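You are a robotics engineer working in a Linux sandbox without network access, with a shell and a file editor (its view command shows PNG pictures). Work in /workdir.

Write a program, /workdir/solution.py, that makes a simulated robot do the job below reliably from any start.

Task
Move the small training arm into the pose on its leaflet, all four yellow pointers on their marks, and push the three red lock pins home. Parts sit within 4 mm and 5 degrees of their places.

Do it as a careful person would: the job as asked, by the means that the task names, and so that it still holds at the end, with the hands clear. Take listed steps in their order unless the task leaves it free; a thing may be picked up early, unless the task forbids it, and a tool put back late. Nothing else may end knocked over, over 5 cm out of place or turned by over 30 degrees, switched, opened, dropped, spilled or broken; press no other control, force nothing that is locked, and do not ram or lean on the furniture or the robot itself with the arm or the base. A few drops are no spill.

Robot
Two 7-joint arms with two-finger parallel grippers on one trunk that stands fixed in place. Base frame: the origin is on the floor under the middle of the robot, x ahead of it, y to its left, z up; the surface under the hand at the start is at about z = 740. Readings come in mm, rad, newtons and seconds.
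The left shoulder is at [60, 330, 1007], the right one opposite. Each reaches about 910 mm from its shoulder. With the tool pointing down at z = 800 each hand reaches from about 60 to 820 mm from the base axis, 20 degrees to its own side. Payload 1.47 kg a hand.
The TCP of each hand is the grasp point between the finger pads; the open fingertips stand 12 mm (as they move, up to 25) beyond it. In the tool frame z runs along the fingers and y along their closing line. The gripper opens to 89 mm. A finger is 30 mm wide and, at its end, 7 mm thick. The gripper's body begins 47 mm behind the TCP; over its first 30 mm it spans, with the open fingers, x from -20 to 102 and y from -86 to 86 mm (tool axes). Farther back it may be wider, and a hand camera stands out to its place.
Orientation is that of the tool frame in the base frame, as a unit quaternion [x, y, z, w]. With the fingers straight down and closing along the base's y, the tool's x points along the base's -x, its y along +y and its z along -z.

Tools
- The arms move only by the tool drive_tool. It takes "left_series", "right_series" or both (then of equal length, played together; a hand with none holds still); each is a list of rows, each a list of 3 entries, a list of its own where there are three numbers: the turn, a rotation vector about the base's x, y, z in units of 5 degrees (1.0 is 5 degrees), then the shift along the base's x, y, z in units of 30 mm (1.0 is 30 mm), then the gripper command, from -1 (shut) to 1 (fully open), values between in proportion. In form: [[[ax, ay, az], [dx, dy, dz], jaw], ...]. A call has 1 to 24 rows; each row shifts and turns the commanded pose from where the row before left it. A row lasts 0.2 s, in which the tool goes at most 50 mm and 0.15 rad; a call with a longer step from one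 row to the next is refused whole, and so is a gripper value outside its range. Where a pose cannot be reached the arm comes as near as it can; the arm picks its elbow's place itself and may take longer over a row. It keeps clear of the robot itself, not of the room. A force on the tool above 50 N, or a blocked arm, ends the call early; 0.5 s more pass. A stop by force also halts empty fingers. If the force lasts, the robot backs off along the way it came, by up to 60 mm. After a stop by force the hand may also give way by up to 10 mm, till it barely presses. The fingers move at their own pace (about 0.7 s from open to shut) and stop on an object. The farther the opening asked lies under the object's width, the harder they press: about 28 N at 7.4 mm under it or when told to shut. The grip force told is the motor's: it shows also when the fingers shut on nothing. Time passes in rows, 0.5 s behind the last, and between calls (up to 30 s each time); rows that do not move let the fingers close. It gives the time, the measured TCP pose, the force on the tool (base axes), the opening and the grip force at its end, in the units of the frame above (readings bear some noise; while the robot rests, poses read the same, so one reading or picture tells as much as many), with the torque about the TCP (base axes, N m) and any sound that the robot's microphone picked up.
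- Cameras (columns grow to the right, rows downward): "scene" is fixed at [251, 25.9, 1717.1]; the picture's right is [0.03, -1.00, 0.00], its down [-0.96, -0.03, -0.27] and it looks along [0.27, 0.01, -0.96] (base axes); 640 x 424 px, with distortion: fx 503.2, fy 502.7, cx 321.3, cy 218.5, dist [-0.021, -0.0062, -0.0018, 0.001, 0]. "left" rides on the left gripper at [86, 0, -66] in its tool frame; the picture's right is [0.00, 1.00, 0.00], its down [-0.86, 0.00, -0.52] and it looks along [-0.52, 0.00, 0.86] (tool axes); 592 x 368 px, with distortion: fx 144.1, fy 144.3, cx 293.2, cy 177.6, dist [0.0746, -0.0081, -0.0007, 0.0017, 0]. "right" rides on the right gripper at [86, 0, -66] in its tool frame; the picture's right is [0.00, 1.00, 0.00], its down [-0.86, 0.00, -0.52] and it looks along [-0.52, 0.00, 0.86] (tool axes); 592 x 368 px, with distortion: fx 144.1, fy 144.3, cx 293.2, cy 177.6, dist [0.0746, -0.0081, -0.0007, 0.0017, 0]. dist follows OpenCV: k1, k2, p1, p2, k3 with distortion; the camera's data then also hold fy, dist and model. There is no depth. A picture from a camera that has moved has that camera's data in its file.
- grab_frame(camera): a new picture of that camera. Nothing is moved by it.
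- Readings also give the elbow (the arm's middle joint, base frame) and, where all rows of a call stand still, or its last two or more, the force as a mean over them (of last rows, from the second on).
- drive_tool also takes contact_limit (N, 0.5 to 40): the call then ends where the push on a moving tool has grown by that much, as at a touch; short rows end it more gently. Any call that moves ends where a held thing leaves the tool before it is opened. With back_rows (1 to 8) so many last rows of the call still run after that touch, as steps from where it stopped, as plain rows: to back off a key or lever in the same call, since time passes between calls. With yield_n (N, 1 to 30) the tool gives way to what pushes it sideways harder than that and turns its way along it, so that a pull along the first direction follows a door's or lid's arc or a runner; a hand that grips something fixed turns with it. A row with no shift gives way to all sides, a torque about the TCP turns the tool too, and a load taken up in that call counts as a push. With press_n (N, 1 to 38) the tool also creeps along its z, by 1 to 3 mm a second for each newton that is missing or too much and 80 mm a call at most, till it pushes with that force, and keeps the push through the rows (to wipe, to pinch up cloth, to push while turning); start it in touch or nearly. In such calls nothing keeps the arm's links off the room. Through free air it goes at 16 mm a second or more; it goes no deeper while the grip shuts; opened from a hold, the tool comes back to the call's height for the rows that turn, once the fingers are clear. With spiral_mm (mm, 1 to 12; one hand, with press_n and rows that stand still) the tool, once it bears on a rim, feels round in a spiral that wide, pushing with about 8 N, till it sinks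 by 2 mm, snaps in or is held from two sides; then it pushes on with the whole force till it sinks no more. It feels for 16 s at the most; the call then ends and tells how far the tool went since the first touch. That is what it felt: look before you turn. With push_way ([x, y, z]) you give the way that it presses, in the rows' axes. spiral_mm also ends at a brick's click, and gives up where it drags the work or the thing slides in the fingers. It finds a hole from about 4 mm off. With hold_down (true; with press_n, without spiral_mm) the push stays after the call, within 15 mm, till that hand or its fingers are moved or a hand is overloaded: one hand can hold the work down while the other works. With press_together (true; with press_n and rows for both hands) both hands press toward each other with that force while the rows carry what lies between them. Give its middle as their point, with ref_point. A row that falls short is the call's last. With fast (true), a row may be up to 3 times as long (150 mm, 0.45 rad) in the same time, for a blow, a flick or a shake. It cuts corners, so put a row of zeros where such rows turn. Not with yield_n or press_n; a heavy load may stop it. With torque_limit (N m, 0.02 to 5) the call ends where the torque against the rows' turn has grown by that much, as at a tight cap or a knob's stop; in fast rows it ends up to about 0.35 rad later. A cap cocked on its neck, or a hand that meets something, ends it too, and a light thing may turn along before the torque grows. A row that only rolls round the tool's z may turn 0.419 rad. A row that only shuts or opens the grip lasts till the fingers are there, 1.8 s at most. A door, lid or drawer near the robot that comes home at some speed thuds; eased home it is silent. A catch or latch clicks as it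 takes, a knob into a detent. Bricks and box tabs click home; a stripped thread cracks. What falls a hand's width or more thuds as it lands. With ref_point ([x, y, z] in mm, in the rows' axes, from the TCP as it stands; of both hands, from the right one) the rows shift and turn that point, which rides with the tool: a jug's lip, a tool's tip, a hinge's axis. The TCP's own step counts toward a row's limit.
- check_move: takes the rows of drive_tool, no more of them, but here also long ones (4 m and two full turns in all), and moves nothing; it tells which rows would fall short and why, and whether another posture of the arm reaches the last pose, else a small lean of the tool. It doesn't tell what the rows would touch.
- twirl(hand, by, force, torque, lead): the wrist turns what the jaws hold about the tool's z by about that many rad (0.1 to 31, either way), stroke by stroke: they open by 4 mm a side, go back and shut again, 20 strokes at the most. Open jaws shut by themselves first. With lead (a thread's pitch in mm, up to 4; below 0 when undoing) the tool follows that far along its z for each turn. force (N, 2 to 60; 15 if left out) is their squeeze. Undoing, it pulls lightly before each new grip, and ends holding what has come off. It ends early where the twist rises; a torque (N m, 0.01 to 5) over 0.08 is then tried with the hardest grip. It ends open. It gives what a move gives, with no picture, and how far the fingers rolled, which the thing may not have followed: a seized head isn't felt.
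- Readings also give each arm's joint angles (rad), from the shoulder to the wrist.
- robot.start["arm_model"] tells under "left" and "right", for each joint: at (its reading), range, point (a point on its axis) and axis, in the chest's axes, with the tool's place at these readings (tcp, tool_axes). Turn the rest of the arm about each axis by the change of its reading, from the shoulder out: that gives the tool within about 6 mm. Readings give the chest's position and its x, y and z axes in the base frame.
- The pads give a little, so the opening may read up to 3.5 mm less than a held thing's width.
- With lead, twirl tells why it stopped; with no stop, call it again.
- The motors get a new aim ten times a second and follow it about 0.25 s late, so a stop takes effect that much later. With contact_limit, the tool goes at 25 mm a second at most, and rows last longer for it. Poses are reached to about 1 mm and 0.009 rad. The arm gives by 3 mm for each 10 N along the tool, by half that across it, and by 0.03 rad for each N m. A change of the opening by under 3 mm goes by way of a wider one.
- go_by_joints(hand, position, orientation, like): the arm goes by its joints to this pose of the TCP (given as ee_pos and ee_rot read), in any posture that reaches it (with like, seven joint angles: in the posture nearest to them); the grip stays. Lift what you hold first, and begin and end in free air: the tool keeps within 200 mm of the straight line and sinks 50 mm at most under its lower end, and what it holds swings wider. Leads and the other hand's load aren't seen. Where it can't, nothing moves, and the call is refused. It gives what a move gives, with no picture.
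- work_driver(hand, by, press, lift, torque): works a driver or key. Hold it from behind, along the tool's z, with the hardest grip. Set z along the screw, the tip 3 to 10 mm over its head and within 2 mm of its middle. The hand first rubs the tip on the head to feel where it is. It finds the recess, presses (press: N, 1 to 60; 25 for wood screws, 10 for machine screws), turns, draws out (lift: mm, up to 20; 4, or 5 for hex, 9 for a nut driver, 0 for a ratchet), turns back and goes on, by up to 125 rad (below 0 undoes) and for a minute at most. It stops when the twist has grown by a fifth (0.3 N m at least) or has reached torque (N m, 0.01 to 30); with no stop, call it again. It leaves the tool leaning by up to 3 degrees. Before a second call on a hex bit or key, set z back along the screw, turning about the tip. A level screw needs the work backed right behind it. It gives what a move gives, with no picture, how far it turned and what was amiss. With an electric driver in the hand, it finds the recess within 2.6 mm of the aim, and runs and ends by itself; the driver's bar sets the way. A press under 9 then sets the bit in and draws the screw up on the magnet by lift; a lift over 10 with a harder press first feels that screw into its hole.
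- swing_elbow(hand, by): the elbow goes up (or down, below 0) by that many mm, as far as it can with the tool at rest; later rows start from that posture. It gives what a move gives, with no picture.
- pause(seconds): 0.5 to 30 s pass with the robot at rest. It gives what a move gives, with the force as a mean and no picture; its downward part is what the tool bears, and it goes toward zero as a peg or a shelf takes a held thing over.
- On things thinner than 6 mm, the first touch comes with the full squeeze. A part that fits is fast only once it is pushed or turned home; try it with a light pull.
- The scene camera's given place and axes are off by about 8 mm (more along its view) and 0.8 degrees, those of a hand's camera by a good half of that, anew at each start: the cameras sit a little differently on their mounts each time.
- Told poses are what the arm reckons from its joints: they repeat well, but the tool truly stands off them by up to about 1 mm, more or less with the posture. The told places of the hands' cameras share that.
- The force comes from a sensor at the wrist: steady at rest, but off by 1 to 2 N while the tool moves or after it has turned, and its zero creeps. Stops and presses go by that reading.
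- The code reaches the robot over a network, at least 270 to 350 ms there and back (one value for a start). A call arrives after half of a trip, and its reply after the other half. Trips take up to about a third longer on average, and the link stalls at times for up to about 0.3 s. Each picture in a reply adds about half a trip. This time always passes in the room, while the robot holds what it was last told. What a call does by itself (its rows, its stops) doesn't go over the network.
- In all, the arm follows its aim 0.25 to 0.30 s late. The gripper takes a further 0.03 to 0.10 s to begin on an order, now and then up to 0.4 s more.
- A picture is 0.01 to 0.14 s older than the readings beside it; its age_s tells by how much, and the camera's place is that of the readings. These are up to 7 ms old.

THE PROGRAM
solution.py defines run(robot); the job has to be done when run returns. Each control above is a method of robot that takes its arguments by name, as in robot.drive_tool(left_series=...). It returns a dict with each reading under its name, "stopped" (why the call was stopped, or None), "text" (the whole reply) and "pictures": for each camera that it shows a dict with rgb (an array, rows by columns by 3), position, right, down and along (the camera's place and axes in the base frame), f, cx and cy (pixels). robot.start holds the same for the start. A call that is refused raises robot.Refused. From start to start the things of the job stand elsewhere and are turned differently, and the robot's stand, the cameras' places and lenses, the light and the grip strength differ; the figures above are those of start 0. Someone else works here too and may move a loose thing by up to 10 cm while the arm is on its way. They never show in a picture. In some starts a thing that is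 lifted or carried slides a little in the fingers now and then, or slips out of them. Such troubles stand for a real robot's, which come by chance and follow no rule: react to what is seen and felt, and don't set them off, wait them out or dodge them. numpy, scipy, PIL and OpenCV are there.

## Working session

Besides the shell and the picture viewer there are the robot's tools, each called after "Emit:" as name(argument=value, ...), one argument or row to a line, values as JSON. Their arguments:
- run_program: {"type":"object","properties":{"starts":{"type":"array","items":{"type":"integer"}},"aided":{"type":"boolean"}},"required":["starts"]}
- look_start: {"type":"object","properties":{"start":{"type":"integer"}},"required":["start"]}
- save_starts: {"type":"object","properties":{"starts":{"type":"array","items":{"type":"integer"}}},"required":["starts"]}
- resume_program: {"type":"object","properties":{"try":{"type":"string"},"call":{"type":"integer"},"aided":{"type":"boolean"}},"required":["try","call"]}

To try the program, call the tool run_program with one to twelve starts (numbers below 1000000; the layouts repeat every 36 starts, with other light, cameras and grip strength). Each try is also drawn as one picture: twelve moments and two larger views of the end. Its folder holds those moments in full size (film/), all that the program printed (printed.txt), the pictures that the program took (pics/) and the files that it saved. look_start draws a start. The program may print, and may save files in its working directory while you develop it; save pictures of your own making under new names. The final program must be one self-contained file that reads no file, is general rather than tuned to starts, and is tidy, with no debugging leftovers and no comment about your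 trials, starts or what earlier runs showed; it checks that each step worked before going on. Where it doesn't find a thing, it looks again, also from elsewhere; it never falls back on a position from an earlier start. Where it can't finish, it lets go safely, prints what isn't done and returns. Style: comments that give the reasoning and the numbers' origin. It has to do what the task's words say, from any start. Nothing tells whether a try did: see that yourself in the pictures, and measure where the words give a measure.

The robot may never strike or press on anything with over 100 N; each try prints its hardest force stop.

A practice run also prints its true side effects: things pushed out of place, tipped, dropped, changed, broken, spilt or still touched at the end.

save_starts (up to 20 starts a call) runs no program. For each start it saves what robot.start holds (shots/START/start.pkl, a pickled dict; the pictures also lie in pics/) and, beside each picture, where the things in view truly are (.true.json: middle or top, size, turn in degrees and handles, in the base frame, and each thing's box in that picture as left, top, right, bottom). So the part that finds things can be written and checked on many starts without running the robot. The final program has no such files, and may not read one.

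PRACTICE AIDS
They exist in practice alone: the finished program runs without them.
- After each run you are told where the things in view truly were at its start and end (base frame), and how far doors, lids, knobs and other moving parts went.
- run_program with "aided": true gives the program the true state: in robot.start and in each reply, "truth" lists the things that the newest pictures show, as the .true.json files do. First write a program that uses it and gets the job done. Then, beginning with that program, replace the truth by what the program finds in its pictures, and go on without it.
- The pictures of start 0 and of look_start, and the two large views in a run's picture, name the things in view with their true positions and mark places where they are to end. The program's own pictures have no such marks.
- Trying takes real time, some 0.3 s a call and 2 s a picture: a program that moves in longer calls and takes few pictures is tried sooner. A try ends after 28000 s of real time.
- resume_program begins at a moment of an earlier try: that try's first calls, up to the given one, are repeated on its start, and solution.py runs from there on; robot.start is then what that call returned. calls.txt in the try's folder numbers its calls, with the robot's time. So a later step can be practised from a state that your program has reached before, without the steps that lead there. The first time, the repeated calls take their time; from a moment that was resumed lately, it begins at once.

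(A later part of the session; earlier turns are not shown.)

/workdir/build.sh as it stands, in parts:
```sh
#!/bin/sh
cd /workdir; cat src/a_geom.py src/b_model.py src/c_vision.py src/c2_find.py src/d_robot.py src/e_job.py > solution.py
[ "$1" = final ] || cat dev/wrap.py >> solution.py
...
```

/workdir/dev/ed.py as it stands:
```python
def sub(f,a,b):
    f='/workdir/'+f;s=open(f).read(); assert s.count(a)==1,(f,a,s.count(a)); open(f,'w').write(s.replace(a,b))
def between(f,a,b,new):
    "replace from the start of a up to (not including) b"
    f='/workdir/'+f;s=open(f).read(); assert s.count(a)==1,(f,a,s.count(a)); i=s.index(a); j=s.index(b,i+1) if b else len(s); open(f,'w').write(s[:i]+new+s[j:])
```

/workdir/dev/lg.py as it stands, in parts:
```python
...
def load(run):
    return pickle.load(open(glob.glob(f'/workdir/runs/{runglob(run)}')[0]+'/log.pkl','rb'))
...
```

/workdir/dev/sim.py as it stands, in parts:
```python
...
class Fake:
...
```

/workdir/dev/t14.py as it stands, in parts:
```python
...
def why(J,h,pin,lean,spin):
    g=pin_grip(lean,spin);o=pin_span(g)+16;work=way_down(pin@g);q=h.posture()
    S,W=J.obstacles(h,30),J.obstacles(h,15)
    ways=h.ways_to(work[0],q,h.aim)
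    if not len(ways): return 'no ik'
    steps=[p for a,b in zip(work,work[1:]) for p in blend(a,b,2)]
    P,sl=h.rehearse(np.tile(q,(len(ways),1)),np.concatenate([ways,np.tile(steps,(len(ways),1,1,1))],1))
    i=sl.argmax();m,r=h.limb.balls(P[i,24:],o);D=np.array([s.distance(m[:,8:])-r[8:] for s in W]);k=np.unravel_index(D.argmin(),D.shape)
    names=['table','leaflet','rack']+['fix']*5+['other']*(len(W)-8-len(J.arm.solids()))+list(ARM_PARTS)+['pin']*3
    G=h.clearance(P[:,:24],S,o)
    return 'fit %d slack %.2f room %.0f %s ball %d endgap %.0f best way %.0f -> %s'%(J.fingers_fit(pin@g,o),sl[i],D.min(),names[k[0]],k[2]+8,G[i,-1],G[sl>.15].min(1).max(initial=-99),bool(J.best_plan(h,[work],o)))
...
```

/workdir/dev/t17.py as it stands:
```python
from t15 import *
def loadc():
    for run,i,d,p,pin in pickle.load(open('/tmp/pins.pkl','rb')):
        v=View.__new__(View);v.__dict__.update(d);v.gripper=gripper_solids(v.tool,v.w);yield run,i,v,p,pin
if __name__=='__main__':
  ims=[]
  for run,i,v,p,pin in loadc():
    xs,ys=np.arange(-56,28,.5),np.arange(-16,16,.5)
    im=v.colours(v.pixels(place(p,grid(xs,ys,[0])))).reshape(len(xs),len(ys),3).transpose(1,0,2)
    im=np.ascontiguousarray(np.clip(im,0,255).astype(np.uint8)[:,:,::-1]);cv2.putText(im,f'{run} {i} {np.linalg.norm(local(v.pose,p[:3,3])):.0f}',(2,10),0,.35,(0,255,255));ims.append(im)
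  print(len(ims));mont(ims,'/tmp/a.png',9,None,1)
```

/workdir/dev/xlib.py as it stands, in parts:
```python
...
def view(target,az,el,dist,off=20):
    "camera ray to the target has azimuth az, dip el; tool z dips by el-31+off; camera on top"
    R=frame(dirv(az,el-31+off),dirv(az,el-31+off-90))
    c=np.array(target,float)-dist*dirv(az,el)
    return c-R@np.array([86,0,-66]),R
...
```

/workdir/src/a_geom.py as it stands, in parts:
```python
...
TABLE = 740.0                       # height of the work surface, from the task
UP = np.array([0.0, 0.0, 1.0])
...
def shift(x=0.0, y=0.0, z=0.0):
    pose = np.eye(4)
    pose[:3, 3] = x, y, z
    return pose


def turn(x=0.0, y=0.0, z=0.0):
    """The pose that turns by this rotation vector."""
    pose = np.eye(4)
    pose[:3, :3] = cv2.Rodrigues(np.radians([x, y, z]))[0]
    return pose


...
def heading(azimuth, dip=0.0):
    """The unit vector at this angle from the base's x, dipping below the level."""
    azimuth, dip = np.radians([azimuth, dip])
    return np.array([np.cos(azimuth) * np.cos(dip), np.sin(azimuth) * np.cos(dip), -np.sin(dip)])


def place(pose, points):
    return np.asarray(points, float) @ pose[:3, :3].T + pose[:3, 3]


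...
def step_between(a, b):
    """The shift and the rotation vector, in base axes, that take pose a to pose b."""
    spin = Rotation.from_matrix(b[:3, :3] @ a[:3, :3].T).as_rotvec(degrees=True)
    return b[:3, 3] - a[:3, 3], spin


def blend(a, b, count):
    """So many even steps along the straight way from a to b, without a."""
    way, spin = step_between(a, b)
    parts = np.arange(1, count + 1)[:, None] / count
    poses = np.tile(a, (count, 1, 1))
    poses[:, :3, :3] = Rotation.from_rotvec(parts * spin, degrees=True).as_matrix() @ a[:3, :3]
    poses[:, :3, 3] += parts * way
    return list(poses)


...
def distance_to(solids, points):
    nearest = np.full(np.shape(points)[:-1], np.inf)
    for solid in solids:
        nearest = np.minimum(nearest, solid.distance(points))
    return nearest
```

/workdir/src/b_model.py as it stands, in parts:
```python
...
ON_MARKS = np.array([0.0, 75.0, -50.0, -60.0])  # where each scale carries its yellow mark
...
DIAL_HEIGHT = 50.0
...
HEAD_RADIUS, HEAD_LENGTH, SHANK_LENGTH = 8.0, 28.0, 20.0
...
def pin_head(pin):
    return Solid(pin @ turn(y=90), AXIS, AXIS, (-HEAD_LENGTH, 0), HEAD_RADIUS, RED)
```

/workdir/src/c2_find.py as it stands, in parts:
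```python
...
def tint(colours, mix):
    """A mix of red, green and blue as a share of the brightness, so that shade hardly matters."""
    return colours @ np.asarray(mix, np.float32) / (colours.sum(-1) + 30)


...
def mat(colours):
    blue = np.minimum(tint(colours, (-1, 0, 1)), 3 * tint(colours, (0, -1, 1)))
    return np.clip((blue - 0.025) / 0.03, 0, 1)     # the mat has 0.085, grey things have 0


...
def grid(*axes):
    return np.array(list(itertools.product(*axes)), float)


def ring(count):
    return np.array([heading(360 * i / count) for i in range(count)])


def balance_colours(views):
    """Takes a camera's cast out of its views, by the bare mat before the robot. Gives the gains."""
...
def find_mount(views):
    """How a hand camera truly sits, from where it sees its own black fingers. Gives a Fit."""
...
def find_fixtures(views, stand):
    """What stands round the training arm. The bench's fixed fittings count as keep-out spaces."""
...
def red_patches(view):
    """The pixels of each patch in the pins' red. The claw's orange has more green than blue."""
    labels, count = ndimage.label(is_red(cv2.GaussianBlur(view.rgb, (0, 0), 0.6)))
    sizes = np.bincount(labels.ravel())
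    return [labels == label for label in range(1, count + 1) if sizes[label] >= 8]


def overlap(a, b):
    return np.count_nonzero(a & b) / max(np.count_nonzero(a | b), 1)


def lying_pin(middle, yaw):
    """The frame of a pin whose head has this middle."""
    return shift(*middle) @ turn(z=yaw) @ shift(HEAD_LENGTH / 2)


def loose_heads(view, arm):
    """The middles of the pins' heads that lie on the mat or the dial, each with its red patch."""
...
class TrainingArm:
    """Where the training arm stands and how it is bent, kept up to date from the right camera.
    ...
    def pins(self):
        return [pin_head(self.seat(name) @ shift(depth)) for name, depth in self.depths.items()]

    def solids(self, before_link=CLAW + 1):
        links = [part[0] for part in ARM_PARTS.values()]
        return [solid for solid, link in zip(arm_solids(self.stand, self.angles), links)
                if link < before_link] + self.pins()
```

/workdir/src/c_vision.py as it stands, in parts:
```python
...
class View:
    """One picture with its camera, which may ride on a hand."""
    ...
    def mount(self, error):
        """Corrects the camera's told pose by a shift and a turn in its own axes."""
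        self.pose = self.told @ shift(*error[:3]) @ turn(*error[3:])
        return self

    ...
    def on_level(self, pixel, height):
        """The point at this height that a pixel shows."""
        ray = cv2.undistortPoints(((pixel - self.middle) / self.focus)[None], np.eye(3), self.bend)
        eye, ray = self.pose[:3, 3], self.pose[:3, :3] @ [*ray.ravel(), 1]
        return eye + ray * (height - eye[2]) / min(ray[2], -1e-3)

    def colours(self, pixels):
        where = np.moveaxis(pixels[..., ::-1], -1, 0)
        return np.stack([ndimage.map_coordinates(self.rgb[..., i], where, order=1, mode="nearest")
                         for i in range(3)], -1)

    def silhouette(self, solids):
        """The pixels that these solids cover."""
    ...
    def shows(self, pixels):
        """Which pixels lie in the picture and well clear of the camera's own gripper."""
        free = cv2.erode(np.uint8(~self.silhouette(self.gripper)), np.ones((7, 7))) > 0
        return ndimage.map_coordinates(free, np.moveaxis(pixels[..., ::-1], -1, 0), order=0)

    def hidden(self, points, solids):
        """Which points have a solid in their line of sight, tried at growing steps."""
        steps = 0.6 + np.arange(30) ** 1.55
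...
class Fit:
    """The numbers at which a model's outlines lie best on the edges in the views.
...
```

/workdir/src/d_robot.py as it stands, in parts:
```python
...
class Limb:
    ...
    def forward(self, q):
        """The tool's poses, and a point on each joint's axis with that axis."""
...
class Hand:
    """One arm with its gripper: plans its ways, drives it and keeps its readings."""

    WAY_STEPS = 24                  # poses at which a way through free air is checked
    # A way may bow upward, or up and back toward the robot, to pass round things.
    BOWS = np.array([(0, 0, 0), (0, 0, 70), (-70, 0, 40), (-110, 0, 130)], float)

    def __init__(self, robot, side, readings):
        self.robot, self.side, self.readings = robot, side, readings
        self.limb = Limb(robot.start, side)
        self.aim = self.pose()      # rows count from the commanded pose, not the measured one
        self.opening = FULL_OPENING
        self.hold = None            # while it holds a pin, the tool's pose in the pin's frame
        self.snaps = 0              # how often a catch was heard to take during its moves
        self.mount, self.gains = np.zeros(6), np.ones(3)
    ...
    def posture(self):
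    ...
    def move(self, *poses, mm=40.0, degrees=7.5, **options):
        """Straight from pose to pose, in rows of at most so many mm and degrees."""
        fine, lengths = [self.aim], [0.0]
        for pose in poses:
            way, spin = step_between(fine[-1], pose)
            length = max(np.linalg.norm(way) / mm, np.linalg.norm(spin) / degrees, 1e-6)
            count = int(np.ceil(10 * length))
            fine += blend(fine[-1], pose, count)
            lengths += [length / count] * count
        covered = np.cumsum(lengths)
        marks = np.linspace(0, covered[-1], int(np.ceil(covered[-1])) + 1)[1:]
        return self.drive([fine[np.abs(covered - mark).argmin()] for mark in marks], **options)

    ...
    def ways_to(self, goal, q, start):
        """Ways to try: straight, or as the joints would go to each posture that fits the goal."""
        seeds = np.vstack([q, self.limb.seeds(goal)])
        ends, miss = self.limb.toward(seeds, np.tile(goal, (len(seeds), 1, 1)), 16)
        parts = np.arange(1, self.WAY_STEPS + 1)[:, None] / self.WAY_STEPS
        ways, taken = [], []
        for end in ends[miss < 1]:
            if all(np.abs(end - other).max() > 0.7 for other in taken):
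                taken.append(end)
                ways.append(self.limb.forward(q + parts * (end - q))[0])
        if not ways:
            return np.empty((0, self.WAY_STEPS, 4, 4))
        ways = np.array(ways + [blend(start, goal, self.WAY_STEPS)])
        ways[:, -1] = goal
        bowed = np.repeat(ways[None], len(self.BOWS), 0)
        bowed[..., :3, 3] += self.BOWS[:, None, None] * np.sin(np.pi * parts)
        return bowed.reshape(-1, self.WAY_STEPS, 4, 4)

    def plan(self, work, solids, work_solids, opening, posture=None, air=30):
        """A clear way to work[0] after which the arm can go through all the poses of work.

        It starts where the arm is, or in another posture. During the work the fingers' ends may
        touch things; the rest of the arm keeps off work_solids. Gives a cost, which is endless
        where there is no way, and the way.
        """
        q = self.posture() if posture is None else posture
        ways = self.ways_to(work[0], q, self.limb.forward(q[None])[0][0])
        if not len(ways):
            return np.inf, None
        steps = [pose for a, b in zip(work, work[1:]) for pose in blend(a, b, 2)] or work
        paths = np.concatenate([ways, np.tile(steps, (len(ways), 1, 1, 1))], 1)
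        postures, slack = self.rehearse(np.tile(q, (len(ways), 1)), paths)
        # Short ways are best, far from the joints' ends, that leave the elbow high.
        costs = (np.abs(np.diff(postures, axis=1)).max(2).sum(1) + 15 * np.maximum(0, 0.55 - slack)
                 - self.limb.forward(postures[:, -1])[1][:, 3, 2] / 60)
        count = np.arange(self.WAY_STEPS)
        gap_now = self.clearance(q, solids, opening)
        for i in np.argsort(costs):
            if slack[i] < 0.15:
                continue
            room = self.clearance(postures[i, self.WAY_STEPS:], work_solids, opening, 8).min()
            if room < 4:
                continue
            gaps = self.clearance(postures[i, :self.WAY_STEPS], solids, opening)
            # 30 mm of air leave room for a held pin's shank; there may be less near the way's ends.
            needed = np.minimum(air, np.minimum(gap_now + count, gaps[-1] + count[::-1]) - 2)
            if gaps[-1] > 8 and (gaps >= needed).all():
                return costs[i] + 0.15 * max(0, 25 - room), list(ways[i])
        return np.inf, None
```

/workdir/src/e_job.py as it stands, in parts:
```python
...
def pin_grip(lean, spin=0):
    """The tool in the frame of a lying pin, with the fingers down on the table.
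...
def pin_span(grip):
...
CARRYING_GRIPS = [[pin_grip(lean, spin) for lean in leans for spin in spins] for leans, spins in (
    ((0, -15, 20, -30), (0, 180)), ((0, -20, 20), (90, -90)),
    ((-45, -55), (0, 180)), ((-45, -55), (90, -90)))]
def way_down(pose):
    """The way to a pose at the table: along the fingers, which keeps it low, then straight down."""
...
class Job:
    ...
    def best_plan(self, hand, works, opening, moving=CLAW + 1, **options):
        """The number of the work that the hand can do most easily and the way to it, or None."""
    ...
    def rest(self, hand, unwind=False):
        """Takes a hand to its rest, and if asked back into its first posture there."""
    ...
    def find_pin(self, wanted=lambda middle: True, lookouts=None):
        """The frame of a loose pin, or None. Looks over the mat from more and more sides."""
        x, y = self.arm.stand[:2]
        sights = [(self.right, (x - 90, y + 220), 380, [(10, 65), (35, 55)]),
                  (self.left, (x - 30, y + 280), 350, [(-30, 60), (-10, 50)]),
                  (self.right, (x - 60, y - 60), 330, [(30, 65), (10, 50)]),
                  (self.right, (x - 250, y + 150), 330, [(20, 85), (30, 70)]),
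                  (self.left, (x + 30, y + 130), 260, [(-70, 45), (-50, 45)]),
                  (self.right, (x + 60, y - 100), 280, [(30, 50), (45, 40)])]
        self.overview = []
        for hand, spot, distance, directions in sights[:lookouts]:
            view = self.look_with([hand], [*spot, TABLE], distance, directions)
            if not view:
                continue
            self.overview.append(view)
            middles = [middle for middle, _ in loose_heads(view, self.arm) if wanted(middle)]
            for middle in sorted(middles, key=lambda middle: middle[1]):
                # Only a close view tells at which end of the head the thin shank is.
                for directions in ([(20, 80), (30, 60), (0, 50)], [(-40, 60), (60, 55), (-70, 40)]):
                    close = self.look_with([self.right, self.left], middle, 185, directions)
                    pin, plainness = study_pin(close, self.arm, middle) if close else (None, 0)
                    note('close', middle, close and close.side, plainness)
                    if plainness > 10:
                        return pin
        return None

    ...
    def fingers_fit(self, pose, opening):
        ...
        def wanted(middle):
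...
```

View /tmp/a.png

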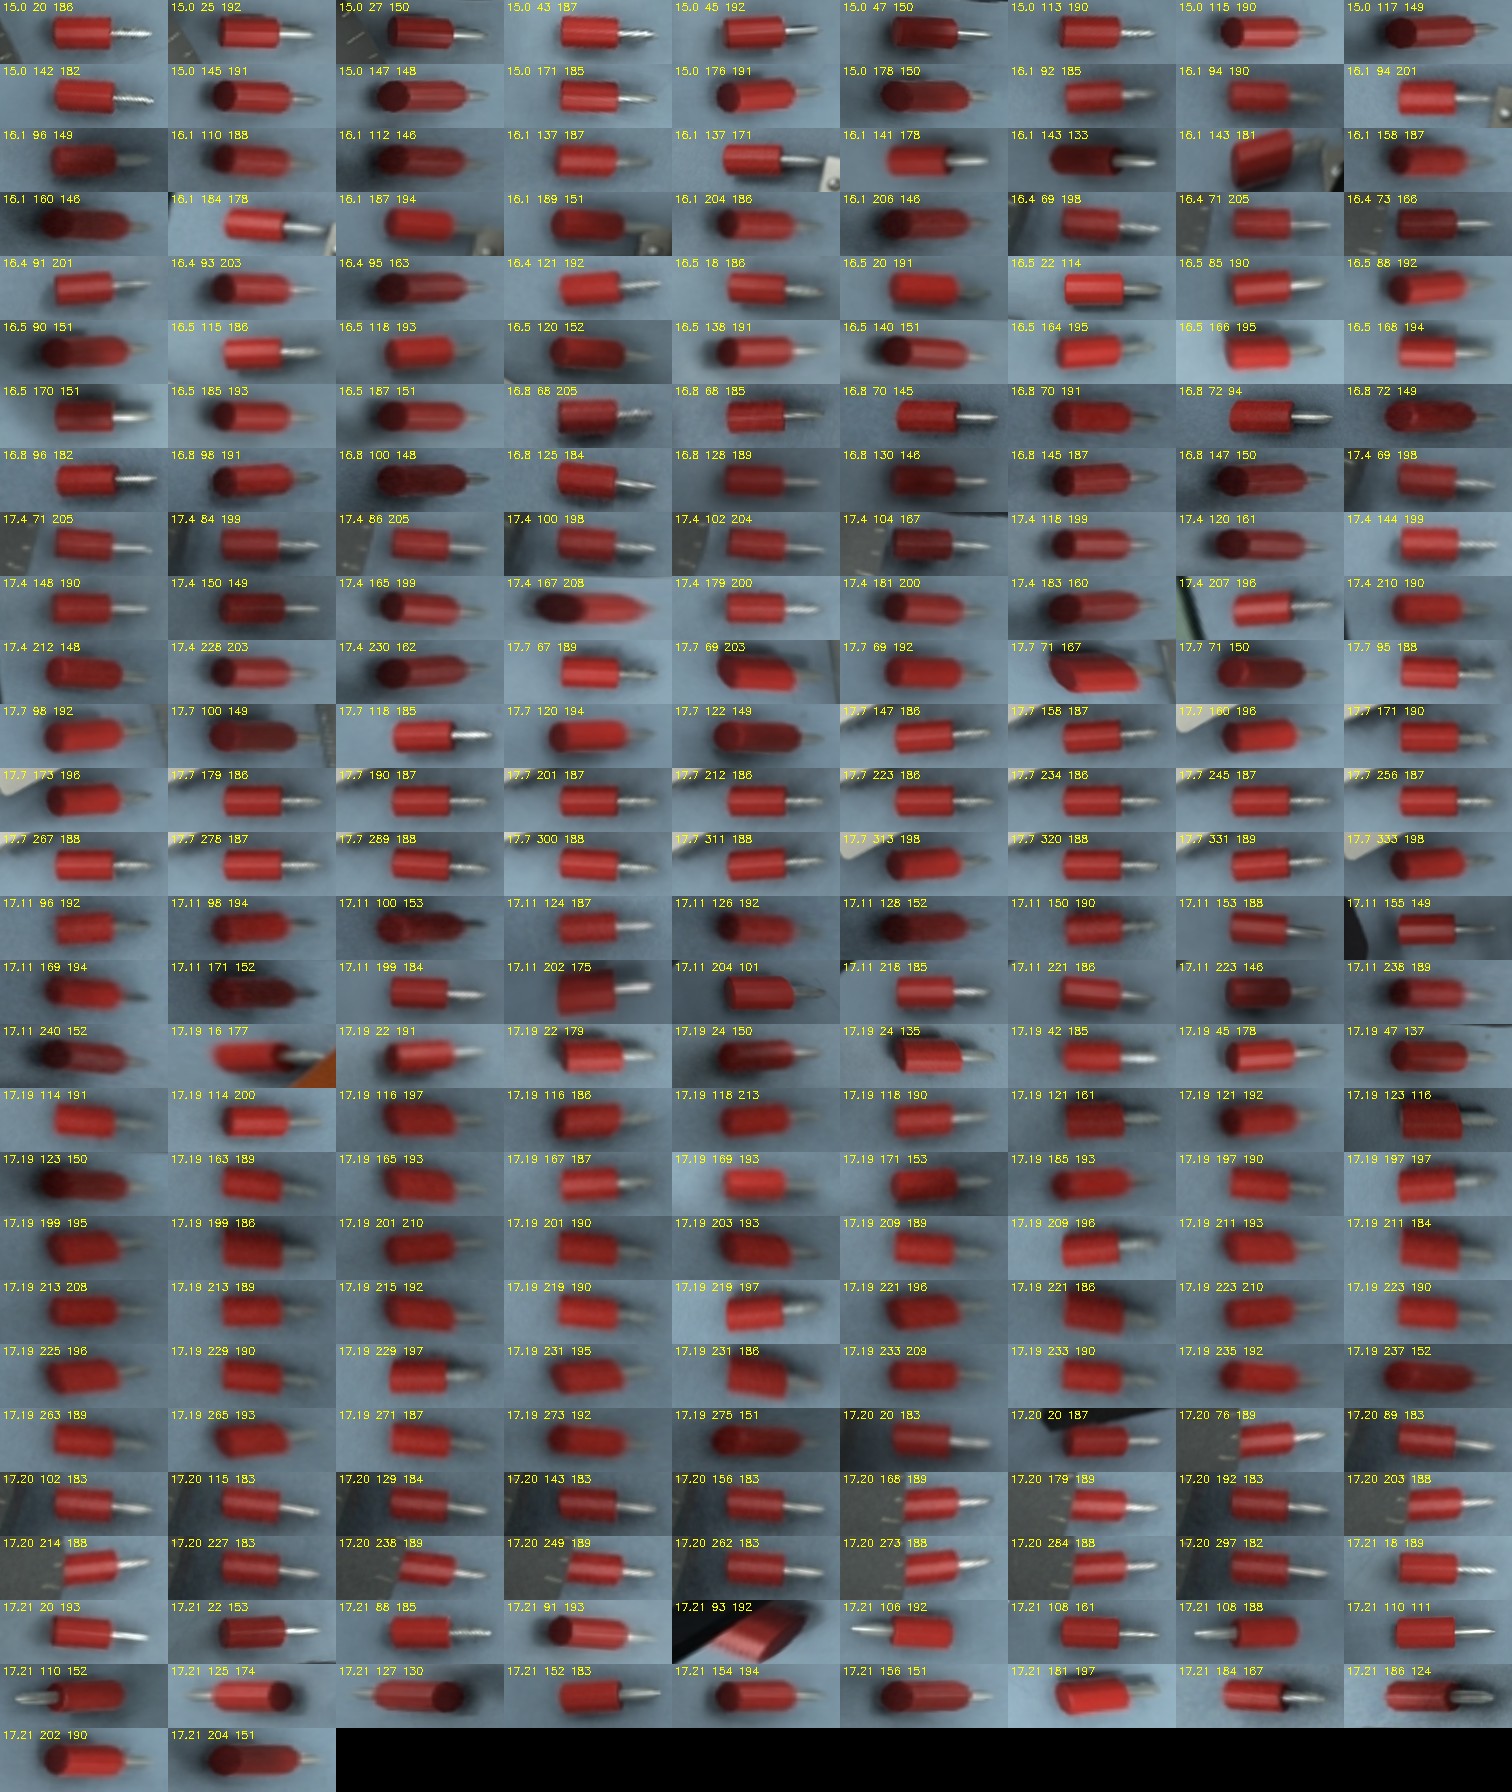

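```bash
cd /workdir/dev && export OMP_NUM_THREADS=1 && cat > t18.py <<'EOF'
from t17 import *
C=list(loadc())
flip=lambda p:p@shift(-HEAD_LENGTH)@turn(z=180)
def samples(v,pin,side=5.5,back=4):
    points = place(pin, grid(range(4, 18), (-side, 0, side), [0])).reshape(-1, 3, 3)
    pixels = v.pixels(points)
    seen = v.shows(pixels[:, 1]) & ~v.hidden(points[:, 1] - back * pin[:3, 0], [pin_head(pin)])
    return v.colours(pixels[seen])
def ridge(a): return (a[:,1:2]-a[:,::2]).min(1)
M={'old':lambda c:np.linalg.norm(c[:, ::2] - c[:, 1:2], axis=2).min(1),
 'tint':lambda c:ridge(tint(c,(1,0,-1)))*300,
 'tintG':lambda c:ridge(tint(c,(0,1,-1)))*600,
 'tintY':lambda c:ridge(tint(c,(.5,.5,-1)))*400,
 'log':lambda c:ridge(np.log(c.sum(-1)+30))*100,
 'R':lambda c:ridge(c@[1,0,-110/145]),
 'R2':lambda c:ridge(c@[1,0,-.5]),
 'mix':lambda c:ridge(tint(c,(1,0,-1))*300+np.log(c.sum(-1)+30)*30),
}
S={k:[] for k in M}
for run,i,v,p,pin in C:
    pair=[]
    for q in (p,flip(p)):
        pair.append([samples(v,q@shift(-14)@turn(z=a)@shift(14)) for a in (-5,0,5)])
    for k,f in M.items(): S[k].append([max(f(c).sum()/max(len(c),4) for c in cs) for cs in pair])
bad=[j for j,c in enumerate(C) if c[0]=='17.21' and c[1] in(106,108,110,125,127) and S['mix'][j][1]>S['mix'][j][0]]
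print(bad)
for k in M:
    s=np.array(S[k]);s[bad]=s[bad,::-1];d=s[:,0]-s[:,1];print(k,'median',np.median(d).round(1),np.sort(d)[:25].round(),'rear max',np.sort(s[:,1])[-6:].round(),'front min',np.sort(s[:,0])[:10].round())
EOF
python t18.py
```

```text
[230, 232, 234, 235, 236]
old median 31.1 [-19. -17. -12. -12. -12.  -9.  -6.  -6.  -6.  -5.  -4.  -2.  -2.  -1.  -1.  -1.  -1.  -0.   0.   1.   1.   1.   1.   1.   1.] rear max [29. 33. 34. 34. 37. 39.] front min [ 0.  7.  7.  9. 10. 10. 10. 10. 11. 12.]
tint median 14.1 [-20. -19. -17. -17. -16. -16. -16. -16. -16. -12. -12. -11. -10. -10. -10.  -9.  -9.  -9.  -9.  -8.  -8.  -8.  -8.  -8.  -8.] rear max [22. 23. 24. 25. 25. 26.] front min [-19. -16. -10.   0.   1.   2.   3.   5.   5.   5.]
tintG median 15.7 [-14.  -2.  -1.  -1.  -0.   1.   2.   2.   3.   4.   5.   5.   6.   6.   6.   7.   7.   8.   8.   8.   8.   8.   8.   9.   9.] rear max [3. 4. 4. 5. 6. 7.] front min [-14.  -2.   0.   3.   4.   5.   5.   5.   5.   6.]
tintY median 14.4 [-14. -12. -12. -12. -11. -11.  -9.  -9.  -9.  -8.  -6.  -5.  -5.  -3.  -3.  -3.  -3.  -3.  -2.  -2.  -2.  -2.  -2.  -2.  -2.] rear max [16. 17. 17. 17. 17. 18.] front min [-14. -12. -12.   0.   2.   3.   3.   5.   6.   6.]
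log median 26.0 [-27. -15.  -9.  -9.  -9.  -7.  -6.  -4.  -4.  -4.  -2.  -0.   2.   2.   2.   3.   3.   4.   4.   4.   5.   5.   5.   5.   5.] rear max [0. 0. 0. 1. 1. 2.] front min [-27. -16. -13. -12. -11. -11. -11. -11. -10. -10.]
R median 17.5 [-7. -6. -5. -4. -2. -2. -1. -0. -0.  1.  1.  1.  2.  2.  3.  3.  3.  3.  3.  4.  4.  5.  5.  5.  5.] rear max [ 7.  7.  7.  8.  9. 10.] front min [-8. -4.  0.  1.  3.  3.  3.  4.  4.  4.]
R2 median 21.2 [-9. -5. -5. -3. -1. -1. -0.  1.  1.  1.  2.  2.  2.  3.  3.  3.  3.  3.  3.  3.  4.  4.  4.  4.  4.] rear max [3. 3. 4. 4. 5. 5.] front min [-9. -5. -2. -1.  0.  1.  1.  2.  2.  2.]
mix median 17.9 [-16. -15. -14. -13. -11. -11. -10. -10.  -9.  -9.  -9.  -7.  -7.  -6.  -6.  -6.  -5.  -4.  -3.  -3.  -3.  -3.  -2.  -2.  -2.] rear max [15. 16. 19. 20. 21. 21.] front min [-14.  -9.  -1.  -0.   0.   2.   2.   3.   3.   3.]
```

```bash
cd /workdir/dev && export OMP_NUM_THREADS=1 && python - <<'EOF'
s=open('t18.py').read()
s=s.replace(" 'mix':"," 'both':lambda c:np.maximum(ridge(tint(c,(0,1,-1)))*600,ridge(np.log(c.sum(-1)+30))*100),\n 'sum':lambda c:np.maximum(ridge(tint(c,(0,1,-1)))*600,0)+np.maximum(0,ridge(np.log(c.sum(-1)+30))*100),\n 'lin':lambda c:ridge(tint(c,(0,1,-1))*600+np.log(c.sum(-1)+30)*40),\n 'mix':")
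open('t18.py','w').write(s)
EOF
python t18.py | tail -4; sed -i 's/for a in (-5,0,5)/for a in (0,)/' t18.py; python t18.py | tail -4
```

```text
both median 18.5 [-12.  -2.  -1.  -1.  -1.   1.   2.   2.   4.   5.   5.   6.   6.   6.   7.   8.   8.   8.   8.   8.   8.   8.   9.   9.   9.] rear max [4. 4. 5. 5. 6. 7.] front min [-12.  -2.   0.   4.   5.   5.   5.   5.   6.   7.]
sum median 25.2 [-3. -1. -1. -1.  0.  0.  2.  4.  5.  5.  5.  5.  6.  6.  6.  7.  7.  7.  7.  8.  8.  8.  8.  8.  8.] rear max [5. 5. 5. 6. 8. 8.] front min [0. 0. 0. 4. 5. 6. 6. 7. 7. 8.]
lin median 25.0 [-19. -11.  -3.   4.   4.   4.   6.   6.   7.  10.  10.  10.  11.  11.  11.  11.  11.  12.  12.  13.  13.  13.  13.  13.  13.] rear max [1. 1. 1. 1. 2. 3.] front min [-19. -11.  -3.  -1.   0.   1.   2.   3.   3.   5.]
mix median 17.9 [-16. -15. -14. -13. -11. -11. -10. -10.  -9.  -9.  -9.  -7.  -7.  -6.  -6.  -6.  -5.  -4.  -3.  -3.  -3.  -3.  -2.  -2.  -2.] rear max [15. 16. 19. 20. 21. 21.] front min [-14.  -9.  -1.  -0.   0.   2.   2.   3.   3.   3.]
both median 14.0 [-14. -11. -10. -10.  -8.  -5.  -3.  -3.  -3.  -3.  -3.  -2.  -2.  -1.  -1.  -1.  -0.  -0.  -0.   0.   0.   1.   1.   1.   1.] rear max [3. 3. 3. 3. 5. 7.] front min [-14. -11. -10.  -9.  -9.  -4.  -3.  -3.  -3.  -2.]
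sum median 14.3 [-5. -2. -1. -1. -1. -1. -1. -1. -1. -1. -1. -0. -0. -0. -0. -0. -0.  0.  0.  0.  0.  0.  1.  1.  1.] rear max [4. 4. 4. 4. 5. 7.] front min [0. 0. 0. 0. 0. 0. 0. 0. 0. 0.]
lin median 19.6 [-25. -21. -20. -18. -13. -13.  -8.  -5.  -5.  -2.  -2.  -1.  -1.   0.   0.   1.   1.   2.   2.   2.   2.   3.   3.   3.   3.] rear max [0. 0. 0. 1. 1. 3.] front min [-25. -22. -21. -18. -16. -10.  -9.  -8.  -6.  -4.]
mix median 11.7 [-22. -19. -17. -17. -15. -15. -13. -12. -12. -11. -11. -10. -10. -10.  -9.  -9.  -9.  -9.  -9.  -8.  -8.  -8.  -7.  -7.  -7.] rear max [15. 16. 19. 20. 21. 21.] front min [-19. -17. -14. -12. -10.  -9.  -7.  -7.  -6.  -6.]
```

```bash
cd /workdir/dev && export OMP_NUM_THREADS=1 && python - <<'EOF'
from ed import *
between('src/c2_find.py','def loose_heads(view, arm):','def seated_depth','''def loose_heads(view, arm):
    """The middles of what may be pins' heads on the table or the dial, each with its red patch."""
    seated = ndimage.binary_dilation(view.silhouette(arm.pins()), iterations=4)
    heads = []
    for patch in red_patches(view):
        pixel = np.array(ndimage.center_of_mass(patch)[::-1])
        middle = view.on_level(pixel, TABLE + DIAL_HEIGHT + HEAD_RADIUS)
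        if np.linalg.norm(middle[:2] - arm.stand[:2]) > 95:
            middle = view.on_level(pixel, TABLE + HEAD_RADIUS)
        size = patch.sum() / max(view.silhouette([pin_head(lying_pin(middle, 0))]).sum(), 1)
        # The motor trainer's leads, one of them red, begin 220 mm right of the training arm.
        if 0.2 < size < 2.2 and middle[1] > arm.stand[1] - 220 and not (patch & seated).any():
            heads.append((middle, patch))
    return heads


def on_bench(view, middle):
    """Whether a head lies on the dial or amid mat, unlike a print or a part on the next table."""
    around = view.pixels(middle + 35 * ring(16))
    around = around[view.shows(around)]
    return middle[2] > TABLE + DIAL_HEIGHT or mat(view.colours(around)).sum() > 0.35 * len(around)


def shank_ridge(view, pin):
    """How plainly this pin's shank shows: as a thin line, lighter and less blue than both sides."""
    points = place(pin, grid(range(4, 18), (-5.5, 0, 5.5), [0])).reshape(-1, 3, 3)
    pixels = view.pixels(points)
    seen = view.shows(pixels[:, 1]) & ~view.hidden(points[:, 1] - 4 * pin[:3, 0], [pin_head(pin)])
    colours = view.colours(pixels[seen])
    # Green against blue is blind to the red that the head bleeds into its surroundings.
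    steel = 600 * tint(colours, (0, 1, -1)) + 40 * np.log(colours.sum(-1) + 30)
    return (steel[:, 1:2] - steel[:, ::2]).min(1).sum() / max(seen.sum(), 4)


def study_pin(view, arm, near):
    """The frame of the pin that lies near a point, or None, and whether its shank was seen."""
    heads = [head for head in loose_heads(view, arm) if np.linalg.norm(head[0] - near) < 35]
    if not heads:
        return None, False
    middle, patch = min(heads, key=lambda head: np.linalg.norm(head[0] - near))

    def model(numbers):
        return [pin_head(lying_pin([*numbers[:2], middle[2]], numbers[2]))]

    def likeness(numbers):
        return overlap(view.silhouette(model(numbers)), patch)

    guess = max(grid(middle[:1], middle[1:2], range(0, 180, 6)), key=likeness)
    x, y, yaw = Fit([view], model, guess, np.diag([3, 3, 8]) ** 2, 4, arm.solids()).numbers
    if likeness([x, y, yaw]) < 0.6:
        return None, False
    ridge, end, aside = max((shank_ridge(view, lying_pin([x, y, middle[2]], yaw + end + aside)), end, aside)
                            for end in (0, 180) for aside in range(-8, 9, 2))
    # Head and shank tell the yaw about equally well. A shank scores some 20, bare mat under 4.
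    return lying_pin([x, y, middle[2]], yaw + end + (ridge > 8) * aside * K[0]), ridge


''')
EOF
cat > t19.py <<'EOF'
from t17 import *
import rp
C=list(loadc());arm=TrainingArm.__new__(TrainingArm);arm.depths={};arm.stand=np.array([1500,-1000,0,0.]);arm.angles=np.zeros(4)
for k in (0,.5,.75,1):
    rp.K=[k];E=[]
    for run,i,v,p,pin in C:
        q,c=study_pin(v,arm,place(pin,[-14,0,0]))
        if q is None: continue
        s=np.sign(q[:3,0]@pin[:3,0]);E.append([np.degrees(np.arcsin(s*q[:3,0]@pin[:3,1])),s,c])
    E=np.array(E);print(k,len(E),E[:,0].std(),np.percentile(np.abs(E[:,0]),[50,90,99]),'wrong',np.sort(E[E[:,1]<0,2]).round(),(E[:,2]>8).mean())
EOF
python t19.py; python t14.py
```

```text
0 245 3.816497723582755 [2.87 5.37 9.22] wrong [ 0.  0. 15. 20. 36. 40. 42.] 0.9387755102040817
0.5 245 2.5352022312249742 [1.47 3.04 5.57] wrong [ 0.  0. 15. 20. 36. 40. 42.] 0.9387755102040817
0.75 245 2.1951134127697634 [0.83 2.26 5.41] wrong [ 0.  0. 15. 20. 36. 40. 42.] 0.9387755102040817
1 245 2.202296976207461 [0.86 2.17 5.41] wrong [ 0.  0. 15. 20. 36. 40. 42.] 0.9387755102040817
17.20 [-71. 300.]
  0 0 fit 0 slack 0.58 room -32 upper arm ball 25 endgap 1 best way -14 -> False
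  0 180 fit 0 slack 0.58 room -7 forearm ball 10 endgap 2 best way -15 -> False
  -15 0 fit 1 slack 0.59 room -17 upper arm ball 25 endgap -3 best way -3 -> False
  -15 180 fit 0 slack 0.58 room -29 elbow drum ball 19 endgap -25 best way -25 -> False
  20 0 fit 0 slack 0.58 room -37 shoulder drum ball 25 endgap -32 best way -32 -> False
  20 180 fit 1 slack 0.59 room 12 wrist drum ball 10 endgap 33 best way -9 -> False
  -30 0 fit 1 slack 0.59 room 0 upper arm ball 25 endgap 20 best way 3 -> False
  -30 180 fit 0 slack 0.58 room -42 upper arm ball 17 endgap -36 best way -36 -> False
17.7 [-71. 304.]
  0 0 fit 0 slack 0.63 room 6 rack ball 8 endgap 45 best way 45 -> True
  0 180 fit 0 slack 0.64 room 6 rack ball 9 endgap 40 best way 20 -> False
  0 90 fit 0 slack 0.37 room 14 rack ball 9 endgap 51 best way 43 -> True
  0 -90 fit 0 slack 0.63 room 14 rack ball 8 endgap 51 best way 29 -> False
  -15 0 fit 0 slack 0.63 room 9 rack ball 8 endgap 45 best way 26 -> False
  -15 180 fit 0 slack 0.64 room 8 rack ball 9 endgap 45 best way 45 -> True
  -15 90 no ik
  -15 -90 fit 0 slack 0.61 room 14 rack ball 8 endgap 50 best way 35 -> True
  20 0 fit 0 slack 0.64 room 8 rack ball 8 endgap 44 best way 44 -> True
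  20 180 fit 0 slack 0.64 room 6 claw ball 27 endgap 32 best way 0 -> False
  20 90 fit 0 slack 0.60 room 14 rack ball 9 endgap 49 best way 49 -> True
  20 -90 no ik
  -30 0 fit 0 slack 0.63 room -18 claw ball 27 endgap -7 best way -4 -> False
  -30 180 fit 0 slack 0.64 room 7 rack ball 9 endgap 41 best way 41 -> True
  -30 90 no ik
  -30 -90 fit 0 slack 0.61 room 12 rack ball 8 endgap 46 best way 46 -> True
```

```bash
cd /workdir/dev && python - <<'EOF'
from ed import *
between('src/c2_find.py','    ridge, end, aside = max(','def seated_depth','''    middle = x, y, middle[2]
    ridge, turned = max((shank_ridge(view, lying_pin(middle, yaw + by)), by)
                        for end in (0, 180) for by in range(end - 8, end + 9, 2))
    plain = ridge > 8               # a shank scores about 25, the mat behind the head under 4
    return lying_pin(middle, yaw + plain * turned), plain


''')
sub('src/e_job.py','for middle, _ in loose_heads(view, self.arm) if wanted(middle)]','for middle, _ in loose_heads(view, self.arm)\n                       if on_bench(view, middle) and wanted(middle)]')
EOF
cat sim.py t9.py; python - <<'EOF'
import json,glob
for n in range(24):
    T={}
    for f in glob.glob(f'/workdir/shots/{n}/pics/*scene.true.json')+glob.glob(f'/workdir/shots/{n}/*scene*.true.json'):
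        d=json.load(open(f));d=d if isinstance(d,list) else d.get('things',d)
        ax=[t for t in d if t['name']=='training arm turntable']
        print(n,[ (round(t['centre'][0]),round(t['centre'][1]),round(t['yaw'])) for t in d if t['name']=='lock pin'],[round(c) for c in ax[0]['centre'][:2]] if ax else '')
EOF
```

```text
import sys,pickle,time
exec(''.join(open('/workdir/src/'+f).read() for f in ['a_geom.py','b_model.py','c_vision.py','c2_find.py','d_robot.py','e_job.py']))
np.set_printoptions(precision=2,suppress=True,linewidth=200)
class Fake:
    def __init__(s,n):
        s.start=pickle.load(open(f'/workdir/shots/{n}/start.pkl','rb'));s.st=dict(s.start)
        s.l={h:Limb(s.start,h) for h in('left','right')}
        s.aim={h:s.l[h].forward(np.array([s.start[h+'_joint angles']]))[0][0] for h in s.l}
    def drive_tool(s,**kw):
        for h in s.l:
            q=np.array([s.st[h+'_joint angles']])
            for r in kw.get(h+'_series',[]):
                assert np.linalg.norm(r[0])*5<8.59 and np.linalg.norm(r[1])*30<50
                a=s.aim[h];b=turn(*np.array(r[0])*5)@a;b[:3,3]=a[:3,3]+np.array(r[1])*30;s.aim[h]=b
                q,m=s.l[h].toward(q,b[None],3)
            P=s.l[h].forward(q)[0][0]
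            s.st.update({h+'_joint angles':q[0],h+'_ee_pos':P[:3,3],h+'_ee_rot':Rotation.from_matrix(P[:3,:3]).as_quat()})
        return dict(s.st,stopped=None)
TB=Solid(np.eye(4),(-500,2000),(-2000,2000),(0,TABLE))
def hold(stand,ang,link,side,lean,back=0):
    F=link_frames(stand,ang)[link]
    return F@shift({3:57.5,4:56,5:42}[link],0,-5)@turn(y=lean)@turn(z=0 if side>0 else 180)@shift(z=-12-back)
from sim import *
import json
def truth(s):
    n=[]
    for c in('scene','left','right'): n+=json.load(open(f'/workdir/shots/{s}/pics/000_{c}.true.json'))['things']
    b=np.array([x for x in n if x['name']=='training arm turntable'][0]['pivot'][:2])
    return b,{tuple(x['centre']):x['yaw'] for x in n if x['name']=='lock pin'}
def setup(s):
    r=Fake(s);J=Job(r);b,pins=truth(s)
    V=[View(r.start['pictures'][h.side],h) for h in (J.right,J.left)]
    for v in V: balance_colours([v]);v.mount(find_mount([v]).numbers)
    for h in (J.left,J.right): J.rest(h);J.rest_postures[h.side]=h.posture()
    a=J.arm=TrainingArm.__new__(TrainingArm);a.locked=[];a.stand=np.r_[b,0,0];a.angles=ON_MARKS.copy()
    L=find_leaflet(V,a.stand);R=find_rack(V,a.stand);B=shift(*b,TABLE)
    J.walls=[L,R,Solid(B,(70,400),(-600,-165),(0,75)),Solid(B@shift(150)@turn(y=20),(0,300),(-700,-140),(0,400)),
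      Solid(B@shift(160)@turn(y=20),(0,300),(550,1500),(0,400)),Solid(B,(320,900),(-700,1500),(0,2000)),Solid(shift(y=b[1] - 635), (-500, 2000), (-500, 0), (0, 3000))]
    return J,b,pins,L,R
def grip(lean,spin):
    if spin%180==0: return pin_grip(lean,spin)
    return shift(-4,0,1-HEAD_RADIUS)@turn(z=spin)@low_grip(lean)@shift(z=2)
GROUPS={'D':(32,[(15,0)]),'c':(32,[(l,r) for l in (0,-15,20,-30) for r in (0,180)]),'f':(32,[(l,r) for l in (-45,-60) for r in (0,180)]),
 'l':(64,[(l,r) for l in (0,-20,20,-45,-60) for r in (90,-90)]),'n':(24,[(l,r) for l in (0,-15,20,-30,-45) for r in (0,180)])}
def can(J,h,pin,g):
    o,gs=GROUPS[g];B=finger_balls(o)
    gs=[x for x in gs if (distance_to(J.walls+J.arm.solids(),place(pin@grip(*x),B[:,:3]))>B[:,3]).all()]
    if not gs: return None
    P=[pin@grip(*x) for x in gs]
    p=J.best_plan(h,[[shift(z=25)@q@shift(z=-45),shift(z=20)@q,q] for q in P],o);return None if p is None else gs[int(p[0])]
def first(J,pin):
    for g in GROUPS:
        for h in (J.right,J.left)[:1 if g=='D' else 2]:
            k=can(J,h,pin,g)
            if k: return 'D' if g=='D' else f'{h.side[0].upper()}{g}{k[0]}'
    return 'NONE'
if __name__=='__main__':
  for s in range(int(sys.argv[1]),24,2):
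    J,b,pins,L,R=setup(s);out=[];t=time.time()
    for c,yaw in pins.items():
        pin=shift(*c)@turn(z=yaw+90)@shift(4)
        out.append(f'({c[0]-b[0]:.0f},{c[1]-b[1]:.0f},{yaw+90:.0f}){first(J,pin)}')
    print(s,b,'leaf',(place(L.pose,L.half*[-1,1,-1]+[0,-10,100])[:2]-b).round(),'rack',(R.pose[:2,3]-b).round(),*out,'%.0fs'%(time.time()-t),flush=True)
0 [(672, 47, 81), (492, 135, -33), (667, -32, 7)] [625, -166]
1 [(691, 281, -35), (480, 268, 146), (600, 295, 168)] [675, -116]
2 [(473, 286, 178), (569, 111, -155), (668, 292, -38)] [625, -66]
3 [(614, -18, 177), (689, 87, 148), (532, -48, 158)] [625, -216]
4 [(553, -113, 62), (706, 173, 55), (684, 258, -168)] [675, -166]
5 [(663, 250, -58), (614, 18, 166), (487, 13, -31)] [625, -166]
6 [(551, -105, -49), (715, 176, -33), (660, 71, -4)] [675, -216]
7 [(554, -96, -78), (647, -43, -155), (567, -188, -87)] [675, -366]
8 [(746, 154, 75), (545, 31, 109), (615, -9, -119)] [725, -216]
9 [(652, 127, 125), (376, 148, 8), (554, -35, 52)] [625, -216]
10 [(683, 67, 22), (557, -84, 85), (661, -102, -77)] [675, -266]
11 [(533, 67, -116), (759, 321, 101), (462, 325, -9)] [625, -66]
12 [(496, 51, 131), (477, -70, 40), (556, -36, 10)] [675, -216]
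13 [(629, -16, -178), (445, -120, 111), (458, -70, 108)] [625, -216]
14 [(538, -109, -124), (522, 162, 84), (717, 179, -75)] [675, -166]
15 [(640, 211, 165), (476, 173, 74), (480, 244, 154)] [625, -116]
16 [(488, -5, 165), (555, -63, 86), (681, 184, 102)] [675, -166]
17 [(656, 59, -56), (557, 309, -122), (732, 113, -156)] [675, -116]
18 [(480, 184, 62), (550, 75, -77), (684, 120, -42)] [625, -116]
19 [(616, 103, 87), (500, 165, 169), (685, 172, -11)] [625, -66]
20 [(683, -44, -34), (663, -235, 3), (531, -153, 54)] [675, -366]
21 [(619, 277, -110), (400, 51, 59), (629, 70, 41)] [625, -116]
22 [(427, 11, 164), (430, 260, -115), (496, 246, 140)] [625, -116]
23 [(622, -33, 88), (605, 192, -118), (573, 19, 167)] [725, -216]
```

```bash
cd /workdir/dev && export OMP_NUM_THREADS=1 && python - <<'EOF'
from ed import *
f='src/d_robot.py'
sub(f,'''    WAY_STEPS = 24                  # poses at which a way through free air is checked
    # A way may bow upward, or up and back toward the robot, to pass round things.
    BOWS = np.array([(0, 0, 0), (0, 0, 70), (-70, 0, 40), (-110, 0, 130)], float)
''','''    WAY_STEPS = 30                  # poses at which a way through free air is checked
    # A way may bow upward, toward the robot or to a side, to pass round things.
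    BOWS = np.array([(0, 0, 0), (0, 0, 70), (-70, 0, 40), (-110, 0, 130), (0, 0, 180),
                     (-60, 130, 80), (-60, -130, 80)], float)
''')
sub(f,'''def blend''' if False else '''        parts = np.arange(1, self.WAY_STEPS + 1)[:, None] / self.WAY_STEPS
''','''        # Half a circle's two coordinates: a bowed way leaves and arrives along its bow.
        angles = np.linspace(0, np.pi, self.WAY_STEPS + 1)[1:, None]
        parts, swell = (1 - np.cos(angles)) / 2, np.sin(angles)
''')
sub(f,'ways + [blend(start, goal, self.WAY_STEPS)]','ways + [blend(start, goal, parts)]')
sub(f,'* np.sin(np.pi * parts)','* swell')
sub(f,'fine += blend(fine[-1], pose, count)','fine += blend(fine[-1], pose, np.arange(1, count + 1) / count)')
sub(f,'blend(a, b, 2)','blend(a, b, (0.5, 1))')
sub('src/a_geom.py','''def blend(a, b, count):
    """So many even steps along the straight way from a to b, without a."""
    way, spin = step_between(a, b)
    parts = np.arange(1, count + 1)[:, None] / count
    poses = np.tile(a, (count, 1, 1))
''','''def blend(a, b, parts):
    """The poses at these parts of the straight way from a to b."""
    way, spin = step_between(a, b)
    parts = np.reshape(parts, (-1, 1))
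    poses = np.tile(a, (len(parts), 1, 1))
''')
EOF
sed -i 's/blend(a,b,2)/blend(a,b,(.5,1))/; s/24:/30:/; s/:24\]/:30]/' t14.py; python t14.py | head -9
```

```text
17.20 [-71. 300.]
  0 0 fit 0 slack 0.58 room -32 upper arm ball 25 endgap 1 best way 1 -> False
  0 180 fit 0 slack 0.58 room -7 forearm ball 10 endgap 2 best way 2 -> False
  -15 0 fit 1 slack 0.58 room -17 upper arm ball 25 endgap -3 best way -3 -> False
  -15 180 fit 0 slack 0.58 room -29 elbow drum ball 19 endgap -25 best way -25 -> False
  20 0 fit 0 slack 0.58 room -37 shoulder drum ball 25 endgap -32 best way -32 -> False
  20 180 fit 1 slack 0.58 room 12 wrist drum ball 10 endgap 33 best way 33 -> True
  -30 0 fit 1 slack 0.58 room 0 upper arm ball 25 endgap 20 best way 20 -> False
  -30 180 fit 0 slack 0.58 room -42 upper arm ball 17 endgap -36 best way -36 -> False
```

```bash
cd /workdir/dev && export OMP_NUM_THREADS=1 && python - <<'EOF'
from ed import *
f='src/d_robot.py'
sub(f,'''        ways = self.ways_to(work[0], q, self.limb.forward(q[None])[0][0])
''','''        start = self.limb.forward(q[None])[0][0]
        ways = self.ways_to(work[0], q, start)
''')
sub(f,'''        count = np.arange(self.WAY_STEPS)
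''','')
sub(f,'''            # 30 mm of air leave room for a held pin's shank; there may be less near the way's ends.
            needed = np.minimum(air, np.minimum(gap_now + count, gaps[-1] + count[::-1]) - 2)
''','''            # 30 mm of air leave room for a held pin's shank. Near the way's ends less will do.
            gone, to_go = (np.linalg.norm((ways[i] - end)[:, :3, 3], axis=1)
                           for end in (start, work[0]))
            needed = np.minimum(air, np.minimum(gap_now + gone / 8, gaps[-1] + to_go / 8) - 3)
''')
EOF
cat > t20.py <<'EOF'
"share of random pin places that can be picked"
from sim import *
import json
def truth(s):
    n=[]
    for c in('scene','left','right'): n+=json.load(open(f'/workdir/shots/{s}/pics/000_{c}.true.json'))['things']
    return np.array([x for x in n if x['name']=='training arm turntable'][0]['pivot'][:2]),{tuple(x['centre']):x['yaw'] for x in n if x['name']=='lock pin'}
def setup(s):
    r=Fake(s);J=Job(r);b,pins=truth(s)
    V=[View(r.start['pictures'][h.side],h) for h in (J.right,J.left)]
    for v in V: balance_colours([v]);v.mount(find_mount([v]).numbers)
    for h in (J.left,J.right): J.rest(h);J.rest_postures[h.side]=h.posture()
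    a=J.arm=TrainingArm.__new__(TrainingArm);a.depths={};a.stand=np.r_[b,0,0];a.angles=ON_MARKS.copy()
    J.fixtures=find_fixtures(V,a.stand);return J,b,pins
NUD=sorted(grid((0,-8,8),(0,-4.5,4.5)),key=np.linalg.norm)
def can(J,h,pin,gs):
    o=pin_span(gs[0])+16;P=[]
    for g in gs:
        for al,ac in NUD:
            if al and (g[2,2]>-.9 or len(gs)==1): continue
            p=pin@shift(*(al*np.cross(UP,g[:3,1])+ac*g[:3,1]))@g
            if J.fingers_fit(p,o): P.append((p,al,ac));break
    if not P: return None
    p=J.best_plan(h,[way_down(q[0]) for q in P],o);return None if p is None else '%d,%d'%P[int(p[0])][1:]
def first(J,pin):
    if can(J,J.right,pin,[pin_grip(15)]): return 'D'
    for k,g in enumerate(CARRYING_GRIPS):
        for h in (J.right,J.left):
            c=can(J,h,pin,g)
            if c: return f'{h.side[0].upper()}{k}:{c}'
    return 'NONE'
def free(J,pin):
    S=J.fixtures+J.arm.solids()
    return (distance_to(S,place(pin,grid((-21,-14,-7),[0],[0])))>9).all() and (distance_to(S,place(pin,grid((5,12,18),[0],[0])))>3).all()
if __name__=='__main__':
  for s in range(int(sys.argv[1]),24,2):
    J,b,pins=setup(s);out=[];t=time.time();rng=np.random.default_rng(s)
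    for c,yaw in pins.items():
        pin=shift(*c)@turn(z=yaw+90)@shift(4);out.append(first(J,pin)+'|')
        for k in range(2):
            while True:
                pin=shift(*(c+rng.uniform(40,100)*heading(rng.uniform(0,360))))@turn(z=(yaw:=rng.uniform(-180,180)))
                if free(J,pin): break
            r=first(J,pin);out.append(r+(f'({pin[0,3]-b[0]:.0f},{pin[1,3]-b[1]:.0f},{yaw:.0f})' if r=='NONE' else ''))
    print(s,*out,'%.0fs'%(time.time()-t),flush=True)
EOF
(python t20.py 0 > /tmp/o0 2>&1 & python t20.py 1 > /tmp/o1 2>&1; wait; cat /tmp/o0 /tmp/o1 | sed 's/:0,0//g')
```

```text
0 L0| R0 R2 D| D R0:8,-4 NONE| NONE(75,95,15) NONE(-9,160,-170) 7s
2 R0| R0 D D| L0 D L0| L0 L0:0,-4 3s
4 R0| D D L0| L0 L0 L0| L0 L0 3s
6 D| D R1 R0| L0 L0 L0| L0 L1 4s
8 L0| L0 L0 D| D R0 D| R0 R0 3s
10 L0| L0 D R0| D D NONE| L0 NONE(26,136,-99) 6s
12 D| D D D| R0 D D| D D 1s
14 D| D D R0| D R0 R0| L0 L0 2s
16 D| D D R0| D R0 R0| L0:-8,-4 L0 2s
18 D| D D D| D NONE(-3,129,161) L0| L0 NONE(9,176,-135) 7s
20 D| R1 R1 NONE| NONE(40,156,-161) NONE(39,162,-12) D| D D 6s
22 D| D D D| R0 D R0| R0 R0 1s
1 L0| L0 L0 R0| D D L0| L0 L0 3s
3 R0| R0 D L0| L1 D D| D D 3s
5 R0| L0 L0 L2| L2 NONE(30,144,-157) D| D R1 8s
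7 D| D D R0:-8,4| D R1 D| R1 D 2s
9 R0| R0 R0 D| D D R0| R0 R0:-8,-4 3s
11 D| D R0 L1| L0 L0 D| L0 D 3s
13 L0| R0 R0 D| D D D| D R0 4s
15 L0| L0 R0 D| D D R0| R0 D 2s
17 NONE| R0 L0 L0| D R0 L0| L0 L1 6s
19 NONE| L2 R1 R0| D D L0| L2 L0 10s
21 L0| L0 L0 D| D D NONE| R1 L0 6s
23 R0| D R0 L0| R0 L0 D| D D 3s
```

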